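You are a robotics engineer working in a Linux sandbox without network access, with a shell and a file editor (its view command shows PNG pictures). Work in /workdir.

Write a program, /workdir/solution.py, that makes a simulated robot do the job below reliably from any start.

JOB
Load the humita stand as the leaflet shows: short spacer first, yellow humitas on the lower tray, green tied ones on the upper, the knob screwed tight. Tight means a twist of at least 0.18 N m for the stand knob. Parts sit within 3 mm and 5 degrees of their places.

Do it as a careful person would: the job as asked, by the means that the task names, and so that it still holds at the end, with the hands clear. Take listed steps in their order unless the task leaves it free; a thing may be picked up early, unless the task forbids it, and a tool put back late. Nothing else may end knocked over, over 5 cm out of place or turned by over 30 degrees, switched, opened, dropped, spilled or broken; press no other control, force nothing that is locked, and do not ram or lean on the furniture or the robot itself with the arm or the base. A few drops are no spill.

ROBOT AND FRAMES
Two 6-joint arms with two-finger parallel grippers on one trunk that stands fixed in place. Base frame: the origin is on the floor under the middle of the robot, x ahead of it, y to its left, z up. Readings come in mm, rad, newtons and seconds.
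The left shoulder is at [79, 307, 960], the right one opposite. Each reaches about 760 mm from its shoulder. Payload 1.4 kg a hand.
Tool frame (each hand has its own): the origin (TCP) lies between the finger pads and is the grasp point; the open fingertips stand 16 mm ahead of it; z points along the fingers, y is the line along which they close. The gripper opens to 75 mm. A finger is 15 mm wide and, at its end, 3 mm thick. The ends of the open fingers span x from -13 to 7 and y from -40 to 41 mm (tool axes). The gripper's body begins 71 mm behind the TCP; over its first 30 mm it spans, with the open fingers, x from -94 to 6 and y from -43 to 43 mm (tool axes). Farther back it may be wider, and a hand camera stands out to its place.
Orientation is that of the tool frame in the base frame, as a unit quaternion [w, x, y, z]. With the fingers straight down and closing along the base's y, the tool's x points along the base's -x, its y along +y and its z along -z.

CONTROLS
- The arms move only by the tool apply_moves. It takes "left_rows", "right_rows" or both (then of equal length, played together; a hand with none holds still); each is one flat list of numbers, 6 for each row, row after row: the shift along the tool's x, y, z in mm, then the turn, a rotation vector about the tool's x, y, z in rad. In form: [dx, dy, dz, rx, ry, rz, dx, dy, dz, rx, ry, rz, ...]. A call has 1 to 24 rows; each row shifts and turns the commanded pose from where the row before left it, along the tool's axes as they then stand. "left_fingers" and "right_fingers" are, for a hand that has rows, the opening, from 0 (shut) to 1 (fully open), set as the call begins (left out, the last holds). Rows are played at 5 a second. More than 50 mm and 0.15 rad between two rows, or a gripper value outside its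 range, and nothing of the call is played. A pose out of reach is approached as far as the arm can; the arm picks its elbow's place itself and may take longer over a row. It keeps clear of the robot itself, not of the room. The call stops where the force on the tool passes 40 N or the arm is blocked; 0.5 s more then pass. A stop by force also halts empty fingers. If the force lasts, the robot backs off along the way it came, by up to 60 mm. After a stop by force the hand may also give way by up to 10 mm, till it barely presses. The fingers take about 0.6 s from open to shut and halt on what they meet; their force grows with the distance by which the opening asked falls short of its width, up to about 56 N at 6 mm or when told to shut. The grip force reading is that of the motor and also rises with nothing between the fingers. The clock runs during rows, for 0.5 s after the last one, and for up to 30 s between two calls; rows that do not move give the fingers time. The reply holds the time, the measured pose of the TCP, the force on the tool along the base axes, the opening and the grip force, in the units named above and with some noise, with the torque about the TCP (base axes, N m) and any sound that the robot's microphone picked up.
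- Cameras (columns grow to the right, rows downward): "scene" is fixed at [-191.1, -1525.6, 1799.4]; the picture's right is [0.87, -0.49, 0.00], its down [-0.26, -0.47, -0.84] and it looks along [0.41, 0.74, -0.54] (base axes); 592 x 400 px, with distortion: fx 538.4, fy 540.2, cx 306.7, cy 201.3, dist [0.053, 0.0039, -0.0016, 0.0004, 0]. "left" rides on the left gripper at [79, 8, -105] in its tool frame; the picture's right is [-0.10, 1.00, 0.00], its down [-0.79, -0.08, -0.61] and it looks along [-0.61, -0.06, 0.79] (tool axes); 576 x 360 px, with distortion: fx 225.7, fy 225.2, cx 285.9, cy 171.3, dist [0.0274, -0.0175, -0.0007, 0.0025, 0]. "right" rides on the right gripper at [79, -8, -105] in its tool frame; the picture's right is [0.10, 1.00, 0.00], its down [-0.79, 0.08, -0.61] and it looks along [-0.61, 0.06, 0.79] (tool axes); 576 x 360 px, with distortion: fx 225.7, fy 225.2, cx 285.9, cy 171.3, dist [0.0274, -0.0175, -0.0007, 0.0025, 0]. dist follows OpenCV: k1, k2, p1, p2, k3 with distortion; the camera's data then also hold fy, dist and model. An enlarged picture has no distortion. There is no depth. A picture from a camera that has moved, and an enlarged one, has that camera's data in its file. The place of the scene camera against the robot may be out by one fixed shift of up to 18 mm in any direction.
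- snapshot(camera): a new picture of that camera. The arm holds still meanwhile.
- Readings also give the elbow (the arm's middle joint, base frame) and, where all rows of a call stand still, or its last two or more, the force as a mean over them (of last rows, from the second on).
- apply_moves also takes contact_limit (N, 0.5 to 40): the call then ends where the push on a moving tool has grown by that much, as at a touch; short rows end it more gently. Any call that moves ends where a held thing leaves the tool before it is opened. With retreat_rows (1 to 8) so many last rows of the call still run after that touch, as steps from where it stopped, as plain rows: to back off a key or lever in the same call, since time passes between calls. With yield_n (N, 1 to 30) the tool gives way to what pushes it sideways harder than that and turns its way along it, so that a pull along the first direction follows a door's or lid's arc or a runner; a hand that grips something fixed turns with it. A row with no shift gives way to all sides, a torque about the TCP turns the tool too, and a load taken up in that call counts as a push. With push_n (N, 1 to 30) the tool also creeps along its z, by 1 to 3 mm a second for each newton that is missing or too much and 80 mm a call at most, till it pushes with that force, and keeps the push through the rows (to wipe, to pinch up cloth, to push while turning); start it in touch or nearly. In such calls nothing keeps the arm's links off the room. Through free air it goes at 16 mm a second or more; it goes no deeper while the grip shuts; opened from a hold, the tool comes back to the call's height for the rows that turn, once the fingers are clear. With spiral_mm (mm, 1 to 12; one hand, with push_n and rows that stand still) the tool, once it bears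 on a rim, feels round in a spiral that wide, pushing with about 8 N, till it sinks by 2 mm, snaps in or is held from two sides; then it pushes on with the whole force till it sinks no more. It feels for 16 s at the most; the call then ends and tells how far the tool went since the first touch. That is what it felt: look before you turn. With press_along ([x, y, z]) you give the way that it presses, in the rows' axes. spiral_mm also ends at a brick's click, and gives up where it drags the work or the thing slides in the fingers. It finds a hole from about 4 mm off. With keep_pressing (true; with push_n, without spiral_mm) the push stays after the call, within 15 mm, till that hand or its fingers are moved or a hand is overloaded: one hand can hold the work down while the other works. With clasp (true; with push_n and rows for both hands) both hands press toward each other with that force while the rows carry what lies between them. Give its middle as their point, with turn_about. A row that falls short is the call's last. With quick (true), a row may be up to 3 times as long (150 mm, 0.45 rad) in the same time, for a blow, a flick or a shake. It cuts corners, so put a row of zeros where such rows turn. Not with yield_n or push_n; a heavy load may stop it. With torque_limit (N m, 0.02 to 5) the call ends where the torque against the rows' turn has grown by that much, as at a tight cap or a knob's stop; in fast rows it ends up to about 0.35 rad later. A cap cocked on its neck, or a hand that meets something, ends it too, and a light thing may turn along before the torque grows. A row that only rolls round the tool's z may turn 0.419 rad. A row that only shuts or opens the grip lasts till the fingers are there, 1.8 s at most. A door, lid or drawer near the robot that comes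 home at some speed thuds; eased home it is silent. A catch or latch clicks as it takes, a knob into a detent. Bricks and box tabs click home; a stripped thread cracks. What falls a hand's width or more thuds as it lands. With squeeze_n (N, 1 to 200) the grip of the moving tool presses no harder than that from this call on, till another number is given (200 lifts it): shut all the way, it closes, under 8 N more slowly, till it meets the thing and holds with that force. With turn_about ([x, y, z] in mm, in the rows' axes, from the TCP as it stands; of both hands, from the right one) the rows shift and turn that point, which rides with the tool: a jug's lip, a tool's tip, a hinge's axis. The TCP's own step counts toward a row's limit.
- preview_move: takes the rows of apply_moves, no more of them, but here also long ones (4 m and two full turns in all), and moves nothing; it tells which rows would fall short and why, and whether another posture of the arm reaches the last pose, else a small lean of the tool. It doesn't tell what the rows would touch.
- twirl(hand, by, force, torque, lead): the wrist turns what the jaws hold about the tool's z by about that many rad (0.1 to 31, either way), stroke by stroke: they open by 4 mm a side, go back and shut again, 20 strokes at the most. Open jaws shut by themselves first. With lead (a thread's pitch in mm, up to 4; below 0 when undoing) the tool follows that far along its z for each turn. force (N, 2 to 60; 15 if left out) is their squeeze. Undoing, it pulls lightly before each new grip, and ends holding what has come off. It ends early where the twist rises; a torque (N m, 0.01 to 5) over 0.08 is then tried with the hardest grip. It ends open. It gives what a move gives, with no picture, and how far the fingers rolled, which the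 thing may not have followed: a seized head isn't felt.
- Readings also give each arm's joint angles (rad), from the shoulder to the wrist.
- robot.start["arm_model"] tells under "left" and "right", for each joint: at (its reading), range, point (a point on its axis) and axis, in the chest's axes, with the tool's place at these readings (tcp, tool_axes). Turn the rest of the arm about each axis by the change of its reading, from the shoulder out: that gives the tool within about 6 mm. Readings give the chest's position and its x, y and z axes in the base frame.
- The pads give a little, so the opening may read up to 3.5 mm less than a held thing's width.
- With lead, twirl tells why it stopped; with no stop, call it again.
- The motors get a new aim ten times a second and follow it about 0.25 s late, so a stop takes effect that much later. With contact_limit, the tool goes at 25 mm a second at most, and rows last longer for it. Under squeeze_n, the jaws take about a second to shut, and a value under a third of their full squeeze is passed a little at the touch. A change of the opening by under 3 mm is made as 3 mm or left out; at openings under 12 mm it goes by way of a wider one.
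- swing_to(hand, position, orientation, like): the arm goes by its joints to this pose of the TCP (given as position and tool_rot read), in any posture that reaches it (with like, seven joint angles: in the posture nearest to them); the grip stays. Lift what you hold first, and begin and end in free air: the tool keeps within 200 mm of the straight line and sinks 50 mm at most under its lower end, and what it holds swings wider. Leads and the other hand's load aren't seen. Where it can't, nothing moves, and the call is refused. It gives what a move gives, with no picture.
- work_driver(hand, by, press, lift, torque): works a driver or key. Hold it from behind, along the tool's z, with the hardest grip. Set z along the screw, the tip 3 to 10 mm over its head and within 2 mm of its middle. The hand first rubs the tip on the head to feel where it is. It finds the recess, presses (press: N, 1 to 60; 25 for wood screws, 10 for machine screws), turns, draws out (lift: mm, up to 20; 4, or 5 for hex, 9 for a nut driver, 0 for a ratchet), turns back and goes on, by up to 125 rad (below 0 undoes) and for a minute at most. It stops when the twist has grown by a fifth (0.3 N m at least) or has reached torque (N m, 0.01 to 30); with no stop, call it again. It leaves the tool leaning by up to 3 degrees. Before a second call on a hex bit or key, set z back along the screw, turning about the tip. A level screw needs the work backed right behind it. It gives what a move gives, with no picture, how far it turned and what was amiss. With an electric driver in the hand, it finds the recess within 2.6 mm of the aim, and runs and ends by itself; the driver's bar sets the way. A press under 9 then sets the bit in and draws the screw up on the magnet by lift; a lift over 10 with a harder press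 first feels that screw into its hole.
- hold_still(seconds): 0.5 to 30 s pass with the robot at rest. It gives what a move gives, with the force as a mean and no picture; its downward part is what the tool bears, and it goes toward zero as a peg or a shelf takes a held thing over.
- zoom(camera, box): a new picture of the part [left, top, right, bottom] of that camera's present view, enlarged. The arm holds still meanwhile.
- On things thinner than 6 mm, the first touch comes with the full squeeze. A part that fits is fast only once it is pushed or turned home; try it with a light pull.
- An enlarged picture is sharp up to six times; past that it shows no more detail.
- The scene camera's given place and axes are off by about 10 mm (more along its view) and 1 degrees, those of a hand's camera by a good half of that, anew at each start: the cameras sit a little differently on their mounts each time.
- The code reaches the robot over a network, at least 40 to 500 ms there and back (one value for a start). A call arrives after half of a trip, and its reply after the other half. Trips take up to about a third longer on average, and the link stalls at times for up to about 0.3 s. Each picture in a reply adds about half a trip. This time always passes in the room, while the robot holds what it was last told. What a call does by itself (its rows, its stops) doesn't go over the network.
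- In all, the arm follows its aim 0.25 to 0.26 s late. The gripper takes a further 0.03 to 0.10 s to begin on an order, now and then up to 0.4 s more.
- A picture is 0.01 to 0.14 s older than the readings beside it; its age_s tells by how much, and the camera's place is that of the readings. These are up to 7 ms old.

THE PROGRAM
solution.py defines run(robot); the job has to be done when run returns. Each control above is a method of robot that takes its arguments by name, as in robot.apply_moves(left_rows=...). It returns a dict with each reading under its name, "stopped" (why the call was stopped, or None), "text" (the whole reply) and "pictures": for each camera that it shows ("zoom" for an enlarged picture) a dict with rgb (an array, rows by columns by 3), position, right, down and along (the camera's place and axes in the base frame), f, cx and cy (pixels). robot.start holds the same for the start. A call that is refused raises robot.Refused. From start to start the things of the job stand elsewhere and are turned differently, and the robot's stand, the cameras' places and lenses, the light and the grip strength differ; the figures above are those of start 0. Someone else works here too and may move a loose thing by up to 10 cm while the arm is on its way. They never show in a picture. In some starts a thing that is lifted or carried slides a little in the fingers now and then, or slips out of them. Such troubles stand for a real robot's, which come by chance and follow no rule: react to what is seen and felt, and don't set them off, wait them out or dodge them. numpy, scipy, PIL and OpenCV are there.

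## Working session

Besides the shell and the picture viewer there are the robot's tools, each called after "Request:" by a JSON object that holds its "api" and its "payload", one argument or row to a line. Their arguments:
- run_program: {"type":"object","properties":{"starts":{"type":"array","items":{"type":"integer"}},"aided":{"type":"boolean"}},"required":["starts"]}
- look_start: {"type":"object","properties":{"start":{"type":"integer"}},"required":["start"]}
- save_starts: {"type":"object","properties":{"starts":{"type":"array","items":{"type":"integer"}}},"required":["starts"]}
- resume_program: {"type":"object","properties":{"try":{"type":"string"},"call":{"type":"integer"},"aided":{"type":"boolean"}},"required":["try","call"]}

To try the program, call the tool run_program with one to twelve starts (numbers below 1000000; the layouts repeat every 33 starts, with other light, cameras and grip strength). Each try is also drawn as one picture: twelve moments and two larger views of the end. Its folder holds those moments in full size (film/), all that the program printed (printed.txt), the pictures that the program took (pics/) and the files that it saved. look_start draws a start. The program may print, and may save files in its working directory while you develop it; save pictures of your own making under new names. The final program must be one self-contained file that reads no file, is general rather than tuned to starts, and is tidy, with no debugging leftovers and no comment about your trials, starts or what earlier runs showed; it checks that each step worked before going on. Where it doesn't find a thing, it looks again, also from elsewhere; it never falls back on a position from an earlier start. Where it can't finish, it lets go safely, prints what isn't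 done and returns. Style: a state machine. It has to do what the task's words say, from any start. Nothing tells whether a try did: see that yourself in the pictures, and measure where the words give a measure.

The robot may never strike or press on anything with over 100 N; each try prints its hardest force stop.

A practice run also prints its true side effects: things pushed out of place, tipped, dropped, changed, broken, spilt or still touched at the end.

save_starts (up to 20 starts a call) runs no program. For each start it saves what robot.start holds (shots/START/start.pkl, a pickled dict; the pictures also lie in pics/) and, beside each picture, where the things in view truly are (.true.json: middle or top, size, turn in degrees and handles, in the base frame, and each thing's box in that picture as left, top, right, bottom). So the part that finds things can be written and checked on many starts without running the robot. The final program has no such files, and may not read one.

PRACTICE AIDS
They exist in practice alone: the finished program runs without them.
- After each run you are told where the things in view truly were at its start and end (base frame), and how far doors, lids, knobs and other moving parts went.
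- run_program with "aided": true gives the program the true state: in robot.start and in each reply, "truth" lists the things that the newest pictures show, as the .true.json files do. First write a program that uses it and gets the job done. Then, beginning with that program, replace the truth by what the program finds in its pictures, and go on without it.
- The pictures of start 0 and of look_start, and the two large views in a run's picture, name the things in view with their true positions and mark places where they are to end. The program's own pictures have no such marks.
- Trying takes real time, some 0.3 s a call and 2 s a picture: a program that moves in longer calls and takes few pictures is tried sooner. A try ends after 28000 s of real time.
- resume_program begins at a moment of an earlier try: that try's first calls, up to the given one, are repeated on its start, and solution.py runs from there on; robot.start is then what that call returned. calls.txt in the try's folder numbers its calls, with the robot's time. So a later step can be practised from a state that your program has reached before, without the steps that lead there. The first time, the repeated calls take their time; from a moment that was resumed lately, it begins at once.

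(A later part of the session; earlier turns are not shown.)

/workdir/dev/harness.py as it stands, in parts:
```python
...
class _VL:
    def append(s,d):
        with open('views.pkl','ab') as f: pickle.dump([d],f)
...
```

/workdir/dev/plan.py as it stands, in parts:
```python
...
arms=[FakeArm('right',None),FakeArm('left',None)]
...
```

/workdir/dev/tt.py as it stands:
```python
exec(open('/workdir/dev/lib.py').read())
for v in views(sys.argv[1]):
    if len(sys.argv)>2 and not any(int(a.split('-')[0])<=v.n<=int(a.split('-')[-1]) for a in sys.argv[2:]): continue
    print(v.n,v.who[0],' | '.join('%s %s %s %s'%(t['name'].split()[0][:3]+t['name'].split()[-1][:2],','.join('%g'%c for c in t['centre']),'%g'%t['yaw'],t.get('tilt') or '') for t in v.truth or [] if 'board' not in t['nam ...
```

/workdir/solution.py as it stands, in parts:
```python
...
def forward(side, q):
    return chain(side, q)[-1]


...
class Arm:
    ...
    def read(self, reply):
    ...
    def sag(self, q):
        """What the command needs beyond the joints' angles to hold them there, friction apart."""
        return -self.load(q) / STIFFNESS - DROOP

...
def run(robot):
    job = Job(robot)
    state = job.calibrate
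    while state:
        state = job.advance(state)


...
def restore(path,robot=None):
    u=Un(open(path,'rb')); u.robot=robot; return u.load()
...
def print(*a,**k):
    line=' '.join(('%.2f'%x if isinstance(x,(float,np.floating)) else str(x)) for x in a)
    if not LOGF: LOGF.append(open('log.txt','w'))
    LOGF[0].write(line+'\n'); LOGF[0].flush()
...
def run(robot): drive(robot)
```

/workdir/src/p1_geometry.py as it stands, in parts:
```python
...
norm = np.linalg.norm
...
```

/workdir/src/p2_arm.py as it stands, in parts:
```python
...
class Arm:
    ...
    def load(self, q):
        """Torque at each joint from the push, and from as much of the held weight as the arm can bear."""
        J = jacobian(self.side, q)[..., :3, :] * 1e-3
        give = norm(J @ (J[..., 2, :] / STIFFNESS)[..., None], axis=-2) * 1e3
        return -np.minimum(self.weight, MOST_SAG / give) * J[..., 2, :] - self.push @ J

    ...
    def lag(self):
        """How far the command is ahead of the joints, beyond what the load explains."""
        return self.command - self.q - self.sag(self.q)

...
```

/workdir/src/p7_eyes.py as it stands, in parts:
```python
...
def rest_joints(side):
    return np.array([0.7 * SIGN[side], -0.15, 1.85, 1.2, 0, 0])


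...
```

```bash
cd /workdir; cat > dev/ck.py <<'EOF'
# load checkpoints offline
import glob,pickle,sys
exec(open('/workdir/solution.py').read().split('def run(robot):\n    drive')[0] if False else open('/workdir/solution.py').read())
import builtins; print=builtins.print
EOF
cat > /tmp/l.py <<'EOF'
exec(open('/workdir/dev/ck.py').read())
for f in sorted(glob.glob('/workdir/runs/%s/ck_*.pkl'%sys.argv[1])):
    n=int(f[-8:-4])
    if not int(sys.argv[2])<=n<=int(sys.argv[3]): continue
    d=restore(f); a=d['job'].arms[0]
    print(n,d['state'],a.anchored,np.round(a.q,2).tolist(),'lag',a.lag*1000,'cart',forward(a.side,a.command)[:3,3]-forward(a.side,a.q+a.sag(a.q))[:3,3],a.weight)
EOF
python /tmp/l.py 028_start9 78 620 | sed 's/  */ /g'; head -c 600 runs/028_start9/calls.txt; grep -n "^46[0-9]" runs/028_start9/calls.txt | cut -c1-250
```

```text
78 survey True [-0.41, 1.13, 0.71, 1.28, -0.23, 1.41] lag [ -3.2 33.9 -28.7 17.9 -14.3 -9.4] cart [-1.4 1.1 -8.2] 0.0
103 choose True [-0.7, -0.15, 1.85, 1.2, 0.0, 0.0] lag [ -8.9 -11.3 16.6 -14.7 10. -14.9] cart [-3.3 -3.1 -1.6] 0.0
114 deliver True [0.25, 0.51, 1.94, 0.65, 0.19, 1.47] lag [ 4.2 -26.8 -6.6 6.1 14.9 -6.8] cart [ 5. 0.2 10.4] 0.8
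116 recover True [-0.56, 1.26, 0.55, 1.15, -0.03, 0.19] lag [ -6.2 31.9 -24.4 17. -10.7 -11. ] cart [-4. 0.2 -9.8] 0.8
123 survey True [0.17, 0.5, 1.93, 0.66, 0.05, 1.37] lag [ 10.6 -23.4 -12.3 11.7 13.1 8.9] cart [ 5. 2.6 10.2] 0.0
148 choose True [-0.7, -0.14, 1.84, 1.2, -0.0, 0.0] lag [ -2.7 -24.7 25.2 -15.8 12.5 -10.1] cart [-4.1 -0.7 -0.8] 0.0
158 deliver True [0.25, 0.51, 1.95, 0.63, 0.2, 1.44] lag [ 9.5 -25.9 -8.7 8.1 13.6 10.6] cart [ 5.4 2.6 10.6] 0.8
160 recover True [-0.56, 1.26, 0.56, 1.14, -0.02, 0.2] lag [ -5.6 1.4 34.8 -15.6 -13.3 -12.9] cart [-5. 1.6 -9.4] 0.8
167 survey True [0.18, 0.51, 1.92, 0.66, 0.06, 1.33] lag [ 9.6 -30.5 -1.7 0.7 12.1 -2.9] cart [ 4.4 2.2 10.4] 0.0
192 choose True [-0.7, -0.14, 1.84, 1.2, -0.0, -0.0] lag [ -2.1 -21. 20.2 -11.5 15.2 -8. ] cart [-4.1 -1. -0.4] 0.0
202 deliver True [0.25, 0.5, 1.96, 0.61, 0.2, 1.39] lag [ 11.5 -23.1 -15.7 15.8 11.9 11. ] cart [ 5.5 3.7 11.1] 0.8
204 recover True [-0.56, 1.26, 0.56, 1.14, -0.02, 0.21] lag [ -4.3 17.2 9.8 -3.7 -11.1 -14.1] cart [ -4.2 1.5 -11.1] 0.8
211 survey True [0.17, 0.5, 1.92, 0.65, 0.06, 1.31] lag [ 10.5 -27.9 -10.2 12.9 13.3 11.7] cart [ 4.8 2.6 11.3] 0.0
236 choose True [-0.7, -0.14, 1.83, 1.21, -0.0, 0.0] lag [ -6.8 -24.4 34.8 -21.5 12. -11.9] cart [-5.3 -1. -3.4] 0.0
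246 deliver True [0.25, 0.5, 1.96, 0.59, 0.2, 1.34] lag [ 9.5 -24.7 -10.8 12.3 13.1 10.3] cart [ 5. 2.7 10.7] 0.8
248 recover True [-0.56, 1.26, 0.55, 1.14, -0.03, 0.2] lag [ -4.7 2.3 39.9 -16.8 -8.6 -9.4] cart [ -6. 2.1 -11.2] 0.8
255 survey True [0.17, 0.51, 1.91, 0.65, 0.06, 1.25] lag [ 10.8 -29.5 -0.9 1.5 17.6 -3. ] cart [3.8 1.6 9.7] 0.0
280 choose True [-0.69, -0.14, 1.83, 1.22, -0.0, 0.01] lag [-12.5 -26.6 37.6 -27.5 10.5 -15. ] cart [-5.5 -2.5 -3.5] 0.0
290 deliver True [0.25, 0.5, 1.96, 0.61, 0.19, 1.34] lag [ 10.8 -26.5 -5.7 4.9 14.8 11.9] cart [ 5.1 2.9 10.2] 0.8
304 choose True [-0.55, 0.87, 1.14, 0.71, -0.05, -0.01] lag [ 8.8 -39.8 41.6 -30.3 -11.3 -10.9] cart [2.8 5.4 9.3] 0.0
316 deliver True [-0.7, -0.13, 1.82, 1.21, -0.01, -0.0] lag [ -5.7 -30.1 47.9 -0.8 15.6 11.6] cart [-11. 4.7 -5.9] 0.0
325 choose True [-0.7, -0.13, 1.82, 1.21, -0.01, -0.0] lag [ -5.7 -30.1 47.9 -0.8 15.6 11.6] cart [-11. 4.7 -5.9] 0.0
335 deliver True [0.35, 0.63, 1.77, 0.28, -0.03, 0.06] lag [ 10.5 -31.3 -0.9 -6.6 15.3 6.9] cart [ 5.3 4.7 14.4] 0.6
344 choose True [0.65, 0.3, 2.03, 0.57, -0.07, -0.02] lag [ 1.5 21.7 -3.1 -4.8 -11.1 -9.7] cart [-1.4 1.4 -5.9] 0.0
351 deliver True [0.25, 0.71, 1.48, 0.23, 0.08, 0.16] lag [ 9.7 71.2 64.1 70.8 20.9 1.9] cart [-37.5 -7.5 -73.2] 9.5
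366 choose True [0.23, 0.37, 1.61, 0.65, -0.36, -0.52] lag [ -1.7 -33.2 45.1 -32.6 -14.1 -8.9] cart [-4.3 0.3 2.3] 0.0
379 deliver True [0.47, 0.81, 1.59, 0.01, -0.11, -0.05] lag [ 7.8 -32.7 -0.2 -2.1 -3.5 -4.8] cart [ 2.6 6.6 17.8] 0.4
412 choose True [0.28, 0.39, 1.95, 0.21, -0.08, -0.02] lag [ 12.1 17.2 33.8 -30.2 18.7 12. ] cart [ -7.6 0.5 -14.9] 0.0
425 deliver True [-0.17, 0.82, 1.58, 0.07, 0.12, 0.22] lag [ 7.1 -48.1 -3.2 -6.8 -4.9 -11.9] cart [ 9.5 2.7 28.1] 3.1
443 choose True [0.32, 0.35, 1.7, 0.69, 0.03, 0.26] lag [ 12. 8.6 39.8 -33. 16.8 12.3] cart [ -5.2 1. -13.4] 0.0
452 deliver True [0.72, 0.69, 1.62, 0.67, 0.03, 0.66] lag [ 7.3 -29.3 0.5 -6.8 16.6 13.8] cart [ 4.1 4.7 11.4] 0.8
470 choose True [0.18, 0.95, 0.73, 1.2, -0.07, -0.02] lag [ -2. -51. 57.2 -36.6 16.9 13.1] cart [ 0. -3.3 9.8] 0.0
480 deliver True [0.2, 1.03, 0.81, 1.15, -0.21, -0.89] lag [ 7.9 -35.5 23.8 -16.5 -4. -6.4] cart [ 1.2 4.9 11.2] 0.8
496 choose True [0.18, 0.94, 0.78, 1.19, -0.07, -0.02] lag [ -3. -56.8 70.9 -46.8 13. 11.1] cart [-0.4 -3.3 8.7] 0.0
511 deliver True [0.2, 1.01, 0.88, 1.12, -0.21, -0.94] lag [ 7.8 -39.1 19.8 -11. 11.8 -8.2] cart [ 1.8 2.2 13.8] 0.8
524 choose True [0.18, 0.91, 0.84, 1.17, -0.07, -0.02] lag [ -2.1 -48.8 45.9 -39.2 15. 11.1] cart [ 2.5 -2.7 11.2] 0.0
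536 deliver True [0.85, 0.91, 1.2, 0.9, 0.07, 0.9] lag [ 9.6 -36.3 9.4 -11.6 16.1 13.2] cart [ 1.9 5.6 14.1] 0.8
555 choose True [0.39, 0.93, 0.79, 1.18, -0.07, -0.02] lag [ 11.5 -48.6 61.8 -37.9 -10. -11.1] cart [-4.4 5.6 7.3] 0.0
570 deliver True [0.38, 1.02, 0.84, 1.13, 0.06, 0.78] lag [ 8.6 -35.7 29.3 -16.7 15.4 9.1] cart [-0.1 2.1 9.5] 0.8
586 choose True [0.39, 0.92, 0.8, 1.18, -0.07, -0.02] lag [ 10.4 -55.3 70.9 -43.7 -10.1 -14.1] cart [-4.4 4.9 8.1] 0.0
595 deliver True [1.0, 1.11, 0.83, 0.98, 0.22, 0.93] lag [ 12.7 -47. 22.9 -21.9 16.3 9.8] cart [-0.4 7.6 18.8] 0.8
608 choose True [0.15, 0.45, 1.58, 0.88, -0.07, -0.02] lag [ -3.9 -37.2 12.2 -10.4 -9.7 -10. ] cart [ 1. -0.2 10.9] 0.0
618 deliver True [0.12, 0.57, 1.67, 0.74, 0.03, 0.57] lag [ -1.7 -33.2 4.5 -4.7 15.6 6. ] cart [ 4. -2.6 11.3] 0.8
1 0.8 s swing_to
2 3.3 s apply_moves
3 4.1 s swing_to
4 7.6 s apply_moves
5 10.2 s apply_moves
6 10.3 s zoom
7 10.6 s zoom
8 13.2 s apply_moves
9 13.3 s zoom
10 13.5 s zoom
11 13.8 s zoom
12 17.1 s apply_moves
13 17.2 s zoom
14 17.4 s zoom
15 17.7 s zoom
16 18.1 s zoom
17 20.8 s apply_moves
18 20.9 s zoom
19 21.1 s zoom
20 21.4 s zoom
21 24.4 s apply_moves
22 27.1 s apply_moves
23 27.2 s zoom
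24 27.4 s zoom
25 27.7 s zoom
26 30.2 s apply_moves
27 30.4 s zoom
28 30.6 s zoom
29 30.8 s zoom
30 34.2 s apply_moves
31 34.3 s zoom
32 34.5 s zoom
33 34.8 s zoom
34 37.5 s apply_moves
35 37.7 s zoom
36 460:460 894.3 s apply_moves
461:461 895.3 s apply_moves
462:462 896.4 s apply_moves
463:463 897.4 s apply_moves
464:464 898.5 s apply_moves
465:465 899.5 s apply_moves
466:466 900.8 s apply_moves
467:467 902.4 s apply_moves
468:468 905.9 s apply_moves
469:469 906.0 s zoom
```

```bash
cd /workdir; cat > /tmp/l.py <<'EOF'
exec(open('/workdir/dev/ck.py').read())
for s in sys.argv[1:]:
  out={0:[],1:[]}
  for f in sorted(glob.glob('/workdir/runs/028_start%s/ck_*.pkl'%s)):
    n=int(f[-8:-4]); d=restore(f)
    for k,a in enumerate(d['job'].arms):
        if norm(a.q-rest_joints(a.side))<0.05:
            t='(%.0f %.0f %.0f)'%tuple(a.lag[1:4]*1000)
            if not out[k] or not out[k][-1].endswith(t): out[k].append('%d%s'%(n,t))
  for k in out: print(s,'RL'[k],' '.join(out[k][:9]))
EOF
python /tmp/l.py 0 2 5 8 15 17 18; python - <<'EOF'
import pickle,glob
d=pickle.load(open(glob.glob('/workdir/shots/*/start.pkl')[0],'rb'))
for j in d['arm_model']['right']['joints'] if 'joints' in d['arm_model']['right'] else [d['arm_model']['right']]: print(str(j)[:1500])
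EOF
grep -h "^   \[" runs/028_start*/log.txt | sed -e 's/[0-9.]\+/N/g' | cut -c1-200 | sort | uniq -c | sort -rn | head
```

```text
0 R 103(-12 18 -18) 131(-19 30 8) 260(-20 -12 20) 317(-15 19 11) 366(-16 20 16) 511(-21 29 -20)
0 L 78(-12 20 -17) 113(-17 30 -25) 150(-15 22 13) 294(-16 29 4) 343(-21 38 1) 393(-18 29 6) 514(-23 34 -23) 643(-23 -9 -25) 720(-31 -8 -39)
2 R 104(-8 15 -15) 333(-10 19 3) 364(-27 29 -8) 493(-19 25 -13) 566(-8 17 8) 792(-16 22 11)
2 L 79(-15 17 7) 313(-17 20 11) 361(-8 15 -16) 466(-10 24 6) 509(-10 19 6) 591(-4 16 8)
5 R 103(-16 21 -17) 130(-14 22 12) 262(-10 12 -12) 315(-9 -30 29) 383(-11 10 18) 512(-13 10 18) 604(-23 17 25) 681(-19 -23 -2) 717(-23 19 -5)
5 L 78(-11 15 -13) 112(-12 18 -15) 163(-9 11 13) 269(-12 18 -16) 359(-3 11 9) 461(-6 13 11) 566(-6 7 -8) 690(-2 -22 -12) 720(-8 11 -13)
8 R 103(-9 15 -13) 188(-13 17 -11) 302(-14 14 -11) 511(-18 32 -15) 591(-18 26 11) 644(-18 30 -23) 689(-17 34 -25)
8 L 78(-8 15 -15) 112(-7 12 -15) 201(-12 12 -9) 309(-13 20 -20) 534(-16 22 10) 617(-15 22 11) 647(-12 17 -16) 692(-11 17 -15)
15 R 103(-10 13 -15) 148(-13 17 10) 293(-11 13 11) 389(-11 13 6) 505(-15 10 16) 554(-28 24 0) 621(-44 32 -8)
15 L 78(-14 20 -16) 112(-6 10 -8) 189(-13 22 2) 336(-11 17 -15) 476(-13 23 7) 539(-15 27 -23) 601(-16 25 -20)
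17 R 104(-8 17 -18) 262(-13 17 15) 307(-12 5 3) 357(-19 17 18)
17 L 78(-9 20 -17) 113(-16 27 -22) 284(-12 19 9) 331(-7 11 13) 381(-12 18 11)
18 R 103(-15 21 -16) 148(-13 19 11) 206(-16 25 8) 271(-16 27 -21) 352(-21 28 13) 408(-27 29 -8) 716(-13 17 15) 801(-16 -15 -16) 824(-15 17 -3)
18 L 78(-18 20 -16) 128(-12 16 15) 175(-19 26 9) 234(-11 18 9) 274(-15 17 -15) 381(-11 17 11) 438(-15 18 15) 575(-9 -17 -20) 664(-12 -13 -11)
{'at': [-0.66741, 0.09617, 0.0, 1.57149, 1.47027, 1.58232, -0.65956], 'range': [[-2.58309, 3.01942], [-1.53589, 2.05949], [0.0, 0.0], [0.03491, 3.05433], [-1.53589, 1.53589], [0.03491, 3.10669], [-2.05949, 2.05949]], 'point': [[60.0, -300.0, -40.9], [75.7, -312.4, 0.0], [75.7, -312.4, 0.0], [95.6, -328.1, 262.8], [291.7, -482.6, 298.8], [322.9, -507.2, 224.9], [291.8, -483.2, 189.5]], 'axis': [[0.0, 0.0, 1.0], [0.6189, 0.7854, 0.0], [0.0, 0.0, 0.0], [0.6189, 0.7854, 0.0], [0.6189, 0.7854, 0.0], [-0.7854, 0.6189, -0.0036], [-0.0044, -0.0113, -0.9999]], 'slides': [False, False, False, False, False, False, False], 'tcp': [247.2, -484.3, 58.7], 'tool_axes': [[-1.0, 0.0078, 0.0043], [0.0078, 0.9999, -0.0113], [-0.0044, -0.0113, -0.9999]]}
     16    [N apply_moves] {'stopped': 'stopped in row N (left hand): the arm was blocked; the commanded pose is now the measured one'}
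      9    [N apply_moves] {'stopped': 'stopped in row N (right hand): the held thing left the tool; the commanded pose is now the measured one'}
      5    [N apply_moves] {'stopped': 'stopped in row N (left hand): the held thing left the tool; the commanded pose is now the measured one'}
      4    [N apply_moves] {'stopped': 'stopped in row N (right hand): the torque grew by the amount asked; the commanded pose is now the measured one'}
      4    [N apply_moves] {'right hand out of reach, approached as far as the arm can': "row N (row N: the arm can't take that pose from this posture; short by N mm and N rad)"}
      3    [N apply_moves] {'stopped': 'stopped in row N (left hand): the torque grew by the amount asked; the commanded pose is now the measured one'}
```

```bash
cd /workdir; cat dev/v.py; python dev/v.py 028_start15 3 497-510 550-570; python dev/tt.py 028_start15 499-510 | cut -c1-250; sed -n '/^#### call 541 /,/^#### call 568 /p' runs/028_start15/log.txt | grep -v "^   \[" | sed -e 's/  */ /g' -e 's/; the commanded pose is now the measured one//' | cut -c1-170; grep -E "^(50[3-9]|55[2-9]) " runs/028_start15/calls.txt
```

```text
exec(open('/workdir/dev/lib.py').read())
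V=[v for v in views(sys.argv[1]) if any(int(a.split('-')[0])<=v.n<=int(a.split('-')[-1]) or a in v.who for a in sys.argv[3:] if a[0].isdigit()) or any(a in v.who[:1] for a in sys.argv[3:])]
cols=int(sys.argv[2]); w=min(576,1440//cols)
save(tile([overlay(v) for v in V],cols,w,w*5//8,[f'{v.n} {v.arm.side[0]} '+'<'.join(v.who[:2]) for v in V]))
499 remeasure stefo 451,23,813 -177  | shosp 452,23,765 -66  | stetr 716,381,755 -176  | chehu 377,19,791 92  | chehu 453,-53,791 3  | chehu 447,96,791 -177  | chehu 526,26,791 92  | lonsp 450,23,824 -115  | stetr 451,23,791 -87  | swehu 576,243,752 
508 inspect stefo 451,23,813 -177  | shosp 452,23,765 -66  | stetr 711,380,774 -176 1 | chehu 377,19,791 92  | chehu 453,-53,791 3  | chehu 447,96,791 -177  | chehu 526,26,791 92  | lonsp 450,23,824 -115  | stetr 451,23,791 -87  | swehu 576,243,752 0
#### call 541 t=926 real 2185 cpu 75 choose
 edges 546 [-1.1 -1.5 0.4] [ 0. 0. -0.2] 0.39
== tray left tilt 45 cost 0.1 from [701. 379.2 740.2] to [435.1 21.8 842. ] yaw -86
 meas 548 [ 0.6 0.8 -0. ] [-0.4 0.5 4.6] 182
 meas 550 [0.7 0.4 0. ] [0. 0. 0.1] 121
 gripped 553 26.20 50.20 [-0.2 0.1 0.6] [0.3 0.2 0.1]
 send stop 554 stopped in row 8 (left hand): the arm was blocked; q [0.09, 1.15, 0.98, 0.19, -0.18, -0.2] c [[0.08, 1.08, 0.93, 0.14, -0.18, -0.21]]
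Trouble: the left arm was stopped: stopped in row 8 (left hand): the arm was blocked
#### call 554 t=956 real 2240 cpu 76 recover
 send stop 556 stopped in row 7 (left hand): the arm was blocked; q [0.09, 1.15, 0.97, 0.2, -0.19, -0.2] c [[0.09, 1.08, 0.92, 0.1, -0.21, -0.21]]
Trouble: the left arm was stopped on its way: stopped in row 7 (left hand): the arm was blocked
#### call 556 t=960 real 2249 cpu 77 recover
 send stop 558 stopped in row 4 (left hand): the arm was blocked; q [0.09, 1.15, 0.96, 0.21, -0.19, -0.19] c [[0.09, 1.08, 0.92, 0.1, -0.21, -0.19]]
Trouble: the left arm was stopped on its way: stopped in row 4 (left hand): the arm was blocked
#### call 558 t=962 real 2257 cpu 77 recover
 send stop 560 stopped in row 4 (left hand): the arm was blocked; q [0.09, 1.15, 0.97, 0.2, -0.19, -0.2] c [[0.09, 1.08, 0.92, 0.1, -0.21, -0.21]]
Trouble: the left arm was stopped on its way: stopped in row 4 (left hand): the arm was blocked
#### call 560 t=966 real 2265 cpu 77 recover
 send stop 562 stopped in row 4 (left hand): the arm was blocked; q [0.09, 1.15, 0.97, 0.19, -0.19, -0.2] c [[0.09, 1.08, 0.92, 0.1, -0.19, -0.2]]
Trouble: the left arm was stopped on its way: stopped in row 4 (left hand): the arm was blocked
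#### call 562 t=968 real 2274 cpu 77 recover
 send stop 564 stopped in row 4 (left hand): the arm was blocked; q [0.09, 1.15, 0.97, 0.19, -0.19, -0.2] c [[0.09, 1.08, 0.92, 0.1, -0.21, -0.2]]
Trouble: the left arm was stopped on its way: stopped in row 4 (left hand): the arm was blocked
#### call 564 t=972 real 2282 cpu 77 recover
 send stop 566 stopped in row 4 (left hand): the arm was blocked; q [0.09, 1.15, 0.97, 0.19, -0.19, -0.2] c [[0.09, 1.08, 0.92, 0.1, -0.2, -0.2]]
Trouble: the left arm was stopped on its way: stopped in row 4 (left hand): the arm was blocked
#### call 566 t=974 real 2290 cpu 77 recover
 send stop 568 stopped in row 4 (left hand): the arm was blocked; q [0.09, 1.15, 0.95, 0.21, -0.19, -0.2] c [[0.09, 1.08, 0.92, 0.1, -0.2, -0.2]]
Trouble: the left arm was stopped on its way: stopped in row 4 (left hand): the arm was blocked
#### call 568 t=978 real 2299 cpu 77 recover
503 874.4 s apply_moves
504 875.7 s apply_moves
505 878.5 s apply_moves
506 879.5 s swing_to
507 881.4 s apply_moves
508 881.6 s zoom
509 883.6 s apply_moves
552 951.5 s apply_moves
553 953.0 s apply_moves
554 955.9 s apply_moves
555 956.8 s swing_to
556 959.5 s apply_moves
557 960.5 s swing_to
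558 962.5 s apply_moves
559 963.5 s swing_to
```

View /workdir/dev/s.png

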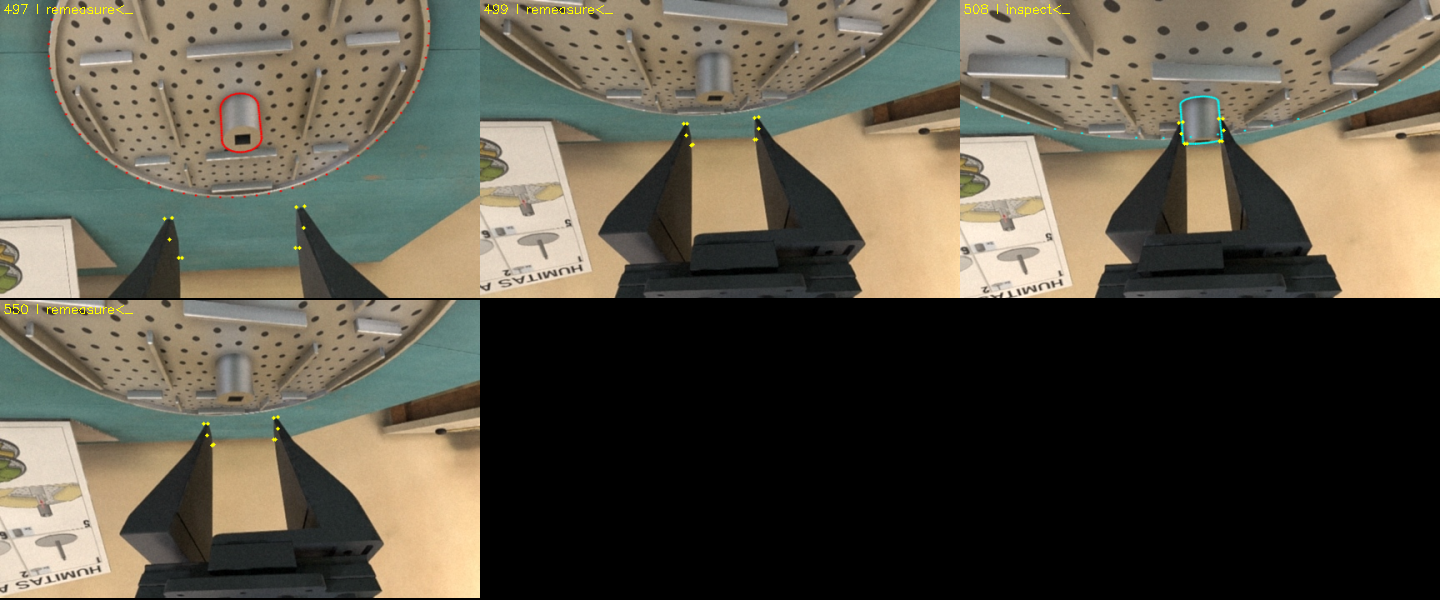

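```bash
cd /workdir; ls runs | tr '\n' ' ' | cut -c1-1500; echo; for f in runs/02[3-8]*/log.txt; do awk -v f=$f '/^==/{h=$0; g=""; i=""} /gripped/{g=$2" w"$3} /inhand/{i=i" ih"$2} /not in the hand|held thing left/{ if (h!=last && h !~ / (77|78|84|85)[0-9.]* *\] to/) print substr(f,6,11), substr(h,1,38), "|", g, i, "|", substr($0,1,75); last=h}' $f; done | sed 's/  */ /g'; echo; grep -h "inhand" runs/02[6-8]*/log.txt | sed 's/  */ /g' | awk '{gsub(/[][]/," "); if ($3=="NONE") n++; else if ($3*$3+$4*$4+$5*$5>20 || $6*$6+$7*$7+$8*$8>36) print; t++} END{print t,n}' | cut -c1-110
```

```text
020_start22 021_start22 022_start22 023_start22 024_start22 025_start22 026_start1 026_start12 026_start22 026_start3 027_start0 027_start11 027_start14 027_start15 027_start16 027_start17 027_start18 027_start2 027_start5 027_start6 027_start8 027_start9 028_start0 028_start11 028_start14 028_start15 028_start16 028_start17 028_start18 028_start2 028_start5 028_start6 028_start8 028_start9 

026_start12 == tray left tilt 40 cost 0.0 from [53 | 173 w26.40 | [174 apply_moves] {'stopped': 'stopped in row 8 (left hand): the held th
027_start14 == tray left tilt 40 cost 0.0 from [57 | 239 w26.50 ih241 | [242 apply_moves] {'stopped': 'stopped in row 5 (left hand): the held th
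028_start11 == yellow humita left tilt 45 cost 1.2 | 324 w43.20 | [325 apply_moves] {'stopped': 'stopped in row 7 (left hand): the held th
028_start2/ == yellow humita left tilt 10 cost 0.0 | 332 w43.00 | [333 apply_moves] {'stopped': 'stopped in row 7 (left hand): the held th

 inhand 835  -3.3 0.6 4.3   -0.2 -5.9 -0.3   100. 65.7  w 43.20 tilt  5 
 inhand 489  -0.5 -0.1 -5.1   -0.1 -0.1 -0.    100. 75.7  w 43.20 tilt  2 
 inhand 463  -0.1 0.5 4.5   -0.2 5.1 -0.4   100. 41.4  w 43.30 tilt  2, 8, 15 
 inhand 114   1.2 -0.6 2.1    0. 6.4 -0.8   100. 62.9  w 44.00 tilt  7 
 inhand 158   0.6 -0.7 2.2    0. 6.6 -0.6   100. 60.  w 44.00 tilt  7 
 inhand 202   2. -0.1 2.    -0. 6.5 -0.1   100. 64.3  w 43.70 tilt  7 
 inhand 246   1.7 -0.3 2.3   -0. 6.6 -0.3   100. 61.4  w 44.00 tilt  7 
 inhand 1283  4.9 0.3 0.2   0. 1.6 0.2   100. 68.6  w 43.30 tilt  1, 6, 32, 11 
691 201
```

```bash
cd /workdir; ls shots | tr '\n' ' '; ls shots/4 shots/4/* | head; cat dev/mock.py | head -150
```

```text
0 1 10 11 12 13 14 15 16 17 18 19 2 20 21 22 23 24 25 26 27 28 29 3 30 31 32 4 5 6 7 8 9 shots/4/start.pkl

shots/4:
pics
start.pkl

shots/4/pics:
000_left.json
000_left.png
000_left.true.json
"""Offline stand-in: python dev/mock.py LAYOUT [slip rate] [moves] -> /tmp/mock/LAYOUT/log.txt"""
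import sys,os,json,glob
_ARGS=sys.argv[1:]
os.makedirs('/tmp/mock/'+_ARGS[0],exist_ok=True); os.chdir('/tmp/mock/'+_ARGS[0]); os.system('rm -f *')
for _f in sorted(glob.glob('/workdir/src/p*.py'))+['/workdir/dev/harness.py']: exec(compile(open(_f).read(),_f,'exec'))
COL={'table':(92,138,133),'board':(222,160,100),'yellow humita':(222,186,84),'green humita':(140,150,62),'steel':(172,166,154),'knob':(44,44,46),'floor':(190,170,140)}
def box(l,w,z0,z1): return np.c_[tuple(grid((-l,l),(-w,w),(z0,z1)))].astype(float)
def cyl(r,z0,z1,n=40): return np.vstack([ring(r,z0,n),ring(r,z1,n)])
class Obj:
    def __init__(s,kind,T): s.kind,s.T,s.on,s.hand,s.turned=kind,T,None,None,0.0
class Mock:
    class Refused(Exception): pass
    def __init__(s,seed,slip,moves):
        s.rng=np.random.default_rng(seed); s.slip,s.moves=slip,moves; seen={}
        for f in glob.glob('/workdir/shots/%d/pics/*.true.json'%(seed%33)):
            for t in json.load(open(f))['things']:
                if t['name'] in NAMES: seen[t['name'],tuple(t['centre'])]=t
        s.objs=[Obj(NAMES[t['name']],upright(*t['centre'][:2],TABLE,deg(t['yaw']))) for t in seen.values()]
        s.foot=next(o for o in s.objs if o.kind=='foot')
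        for o in s.objs: s.rest(o)
        B=np.mean([o.T[:2,3] for o in s.objs if o.kind=='board'],0); s.table=(B[0]-100,B[0]+700,B[1]-720,B[1]+720)
        s.cal={k:Calibration(k,s.rng.normal(size=len(Calibration.SPREAD))*np.r_[[.3]*12,0,.15,.15,1,.7,.7,[.3]*18]) for k in SIGN}
        s.q={k:np.array([0.1*SIGN[k],0.13,1.75,1.26,0,0]) for k in SIGN}; s.cmd={k:forward(k,q) for k,q in s.q.items()}
        s.play={k:np.zeros(6) for k in SIGN}; s.width={k:75.0 for k in SIGN}; s.held={k:None for k in SIGN}; s.clock=0.0; s.mz=0.1
        s.start=s.reply(); s.start['pictures']={k:dict(f=225.7,cx=285.9,cy=171.3) for k in SIGN}
    def world(s):
        w=World([Thing(o.kind,o.T) for o in s.objs if o.kind=='board']); return w
    def stack(s): return sorted((o for o in s.objs if o.on is s.foot),key=lambda o:o.T[2,3])
    def rest(s,o):
        T=o.T; xy=T[:2,3]; st=s.stack(); trays=[t for t in st if t.kind=='tray' and t is not o]; yaw=yaw_of(T); o.on=None
        if o.kind in SPACERS+('tray','knob') and norm(xy-s.foot.T[:2,3])<6 and T[2,3]>TABLE+5:
            z=st[-1].T[2,3]+SHAPES[st[-1].kind][-1][3] if st else TABLE+14
            if o.kind=='tray': yaw=yaw+np.clip(wrap(yaw_of(s.foot.T)-yaw,np.pi/2),-1,1)+s.rng.uniform(-.06,.06)
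            if o.kind=='knob': z=max(z,TABLE+139.4-o.turned/6.283*1.25)
            o.T=upright(*s.foot.T[:2,3],z,yaw); o.on=s.foot
        elif trays and o.kind in SMALL and norm(xy-trays[-1].T[:2,3])<115 and T[2,3]>trays[-1].T[2,3]-5:
            d=xy-trays[-1].T[:2,3]; xy=xy-d+d/norm(d)*max(norm(d),62)
            o.T=upright(*xy,trays[-1].T[2,3]+TRAY_FLOOR,yaw); o.on=trays[-1]
        else:
            o.T=upright(*xy,s.world().support(o.kind,T)[0] if o.kind!='foot' else TABLE,yaw)
    def tool(s,k): return s.cal[k].tool(s.q[k],s.play[k])
    def reply(s,stopped=None):
        r=dict(clock=s.clock,stopped=stopped,text='',pictures={})
        for k,q in s.q.items():
            g=SIGN[k]; r[k+'_joint angles']=np.round([-g*q[0],q[1],0,q[2],q[3],np.pi/2-g*q[4],-g*q[5]],3); r[k+'_position']=forward(k,q)[:3,3].round(1)
            r[k+'_contact_force']=np.zeros(3); r[k+'_moment']=np.array([0,0,s.mz]); r[k+'_gripper_width']=s.width[k]; r[k+'_finger_force']=0.0
        return r
    def place(s,o,T):
        m=T@inv(o.T)
        for p in s.objs:
            if p.on is o: s.place(p,m@p.T)
        o.T=T
    def step(s,k):
        arm=next(a for a in JOB.arms if a.side==k); q0=s.q[k]; eq=inverse(k,s.cmd[k]); eq[2]=max(eq[2],.3); q=q0
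        for _ in range(3): e=eq-arm.sag(q); f=arm.friction(q)*s.rng.uniform(.9,1.02,6); q=np.clip(q0,e-f,e+f)
        s.q[k]=np.clip(q,Q_MIN-.2,Q_MAX+.05); s.play[k]=play_after(s.play[k],[q0,s.q[k]]); s.clock+=.2; o=s.held[k]; s.mz=.1
        if o:
            T=s.tool(k)@o.rel
            if o.kind=='foot':
                if arm.push.any(): s.place(o,upright(*T[:2,3],TABLE,yaw_of(T)))
                else: s.q[k]=q0
            elif o.kind=='knob' and norm(T[:2,3]-s.foot.T[:2,3])<6 and (T[2,3]<TABLE+141 or o.turned>2):
                o.turned=max(0,o.turned-wrap(yaw_of(T)-yaw_of(o.T))); o.T=upright(*s.foot.T[:2,3],TABLE+max(132,139.4-o.turned/6.283*1.25),yaw_of(T))
                s.mz=.1+max(0,np.degrees(o.turned)-7.4/1.25*360)*.011
            else:
                moved=norm(T[:3,3]-o.T[:3,3]); o.T=T
                if T[2,3]>TABLE+15 and s.rng.random()<s.slip*moved/400:
                    s.held[k]=None; s.width[k]=0.0; o.T=shift(*s.rng.normal(size=2)*6)@T@spin(2,s.rng.normal()*.2); s.rest(o); s.fallen(o); print('  ** slip',o.kind,o.T[:3,3])
                    return 'the held thing left the tool'
    def fallen(s,o): pass
    def fingers(s,k,v):
        o=s.held[k]
        if o and v*75>GRIPS[o.kind].width:
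            s.held[k]=None
            if o.kind!='foot': s.rest(o)
        elif o: return
        T=s.tool(k); s.width[k]=v*75
        for o in s.objs if v==0 else ():
            if o.kind=='board': continue
            p=apply(inv(o.T)@T,PINCH); h=SHAPES[o.kind][-1][3]
            if (abs(p[0])<40 and abs(p[1])<14 if o.kind in HUMITAS else norm(p[:2])<10) and 0<p[2]<h+3 and (o.kind=='foot')==(p[2]>80) and (o.on is not s.foot or o.kind=='knob'):
                if o.on is not s.foot and o.kind!='foot': o.T=shift(*-T[:2,1]*apply(inv(T),apply(o.T,(0,0,p[2])))[1])@o.T
                if o.kind in HUMITAS: o.T=o.T@spin(2,wrap(heading(T[:3,1])-yaw_of(o.T),np.pi/2))
                o.rel=inv(T)@o.T; o.on=None; s.held[k]=o; s.width[k]=GRIPS[o.kind].width-.5; break
    def apply_moves(s,left_rows=None,right_rows=None,left_fingers=None,right_fingers=None,**opt):
        k='left' if left_rows else 'right'; rows=np.reshape(left_rows or right_rows,(-1,6)); v=left_fingers if left_rows else right_fingers
        assert 1<=len(rows)<=24 and norm(rows[:,:3],axis=1).max()<=50 and norm(rows[:,3:],axis=1).max()<=.15 and np.isfinite(rows).all()
        if v is not None: s.fingers(k,v)
        for r in rows:
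            s.cmd[k]=s.cmd[k]@pose(r[:3],r[3:]); why=s.step(k)
            if why: s.cmd[k]=forward(k,s.q[k]); return s.reply(why)
        s.clock+=.8; t=JOB.transfer
        if t and not t.thing.fitted and len(rows)>8 and not s.held[k] and s.rng.random()<s.moves:
            o=min(s.objs,key=lambda o:norm(o.T[:3,3]-t.thing.pose[:3,3])+1e3*(o.kind=='board'))
            for _ in range(30 if o.on is None else 0):
                d=np.r_[s.rng.uniform(-70,70,2),0]; T=shift(*d)@o.T@spin(2,s.rng.normal()*.3); rim=apply(T,Thing(o.kind,T).rim())
                if side_gaps(rim,[Thing(p.kind,p.T).prisms()[0] for p in s.objs if p is not o and p.on is None and (p.kind!='board' or o.kind in('tray','foot'))]+[(s.foot.T[0,3],s.foot.T[1,3],0,0,0,120*(o is not s.foot))]).min()>5 and rim[:,0].min()>s.table[0] and min(norm(T[:3,3]-shoulder(a)) for a in SIGN)<690:
                    s.place(o,T); o is s.foot or s.rest(o); print('  ** moved',o.kind,d); break
        return s.reply()
    def swing_to(s,hand,position,orientation,like=None):
        s.cmd[hand]=pose(position,Rotation.from_quat(np.roll(orientation,-1)).as_rotvec()); s.step(hand); return s.reply()
    def zoom(s,camera,box):
        z=576/(box[2]-box[0]); f=225.7*z; c=(np.array([285.9,171.3])-box[:2])*z; G=forward(camera,s.q[camera])@CAMERA_MOUNT[camera]; s.clock+=.6
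        r=s.reply(); r['pictures']={'zoom':dict(rgb=s.render(camera,f,c),f=f,cx=c[0],cy=c[1],position=G[:3,3],right=G[:3,0],down=G[:3,1],along=G[:3,2])}; return r
    def render(s,k,f,c):
        C=s.tool(k)@s.cal[k].mount; eye=C[:3,3]; B=inv(C); im=np.empty((360,576,3),'u1'); im[:]=COL['floor']
        def poly(P,col,shade=1.0):
            p=apply(B,P)
            if p[:,2].max()<12: return
            if p[:,2].min()<10:
                a,b=p[p[:,2]>=10][:,None],p[p[:,2]<10][None]; p=np.vstack([a[:,0],(a+(b-a)*((a[...,2:]-10)/(a[...,2:]-b[...,2:]))).reshape(-1,3)])
            uv=cv2.convexHull((c+f*p[:,:2]/p[:,2:]).astype('f4'))
            if np.abs(uv).max()>3000:
                n,uv=cv2.intersectConvexConvex(uv,np.array([(-9,-9),(600,-9),(600,400),(-9,400)],'f4'))
                if uv is None or len(uv)<3: return
            m=uv.reshape(-1,2).mean(0); d=uv.reshape(-1,2)-m; uv=m+d*np.maximum(0,1-.5/(norm(d,axis=1,keepdims=True)+1e-6))
            cv2.fillConvexPoly(im,np.round(uv*16).astype('i4'),tuple(float(x*shade) for x in col),cv2.LINE_AA,4)
        x0,x1,y0,y1=s.table; poly(np.c_[tuple(grid((x0,x1),(y0,y1),[TABLE]))],COL['table']); S=COL['steel']; items=[]
        def rod(T,z0):
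            if z0<128:
                for j,F in enumerate(T@spin(2,np.arange(4)*np.pi/2)):
                    if apply(inv(F),eye)[0]>5: poly(apply(F,[(5,y,z) for y in(-5,5) for z in(z0,128)]),S,.55+.2*(j%2))
                poly(apply(T,np.vstack([box(5,5,128,128),box(4,4,130,130)])),S,1.2)
            poly(apply(T,cyl(4,max(z0,130),144)),S,.68); poly(apply(T,np.vstack([ring(4,144),ring(3,146)])),S,.9); poly(apply(T,ring(3,146)),S,1.25)
        def draw(o):
            T=o.T
            if o.kind=='board': poly(apply(T,box(160,52.5,0,6)),COL['board'])
            elif o.kind=='foot': poly(apply(T,cyl(70,0,10)),S)
            elif o.kind in HUMITAS: poly(apply(T,HUMITA_SHAPE),COL[o.kind])
            elif o.kind=='knob': poly(apply(T,cyl(10.7,0,17)),COL['knob']); poly(apply(T,np.vstack([cyl(17.6,17,30),ring(15,33)])),COL['knob'])
            elif o.kind in SPACERS:
                h=SHAPES[o.kind][0][3]; e=h*(apply(inv(T),eye)[2]>h/2); poly(apply(T,cyl(12,0,h)),(100,128,130)); poly(apply(T,ring(12.2,e)),S,1.1); poly(apply(T,ring(7.6,e)),(40,62,62))
            else:
                poly(apply(T,cyl(118,0,8,72)),S); h=ring(2.2,0,8)
                for p in HOLES if norm(eye-T[:3,3])<750 else (): poly(apply(T,p+h),(60,60,58))
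                for P in T@POCKETS:
                    for x,y,a,b in FENCES: poly(apply(P@shift(x,y),box(a,b,0,8)),S,.82)
        def hub(T): poly(apply(T,cyl(13.5,3,30)),S,.8); poly(apply(T,ring(13.5,30)),S,1.1); poly(apply(T,box(5.5,5.5,30,30)),(50,50,50))
        on=[o for o in s.objs if norm(o.T[:2,3]-s.foot.T[:2,3])<6 and o is not s.foot and o.T[2,3]<TABLE+146]
        for o in s.objs:
            flat=o.kind in('board','foot','tray'); z=o.T[2,3]-TABLE; far=-norm(o.T[:2,3]-eye[:2]); lev=0 if z<12 else z-TRAY_FLOOR*(o.kind in HUMITAS)
            items.append((round(lev/8),not flat,far,draw,(o,)))
            if o.kind=='tray': items.append((round(lev/8),True,far,hub,(o.T,)))
        top=max([10]+[o.T[2,3]-TABLE+SHAPES[o.kind][-1][3] for o in on])
        if top<146: items.append((max(round(o.T[2,3]-TABLE)/8 for o in on+[s.foot])+.6,True,0,rod,(s.foot.T,top)))
        for it in sorted(items,key=lambda i:i[:3]): it[3](*it[4])
        for g in(1,-1): poly(apply(s.tool(k),finger_points(s.width[k],g)),(48,50,52))
        return np.clip(cv2.GaussianBlur(im,(0,0),.7)+s.rng.normal(size=im.shape).astype('f4')*2,0,255).astype('u1')
    def verdict(s):
        out=[]
```

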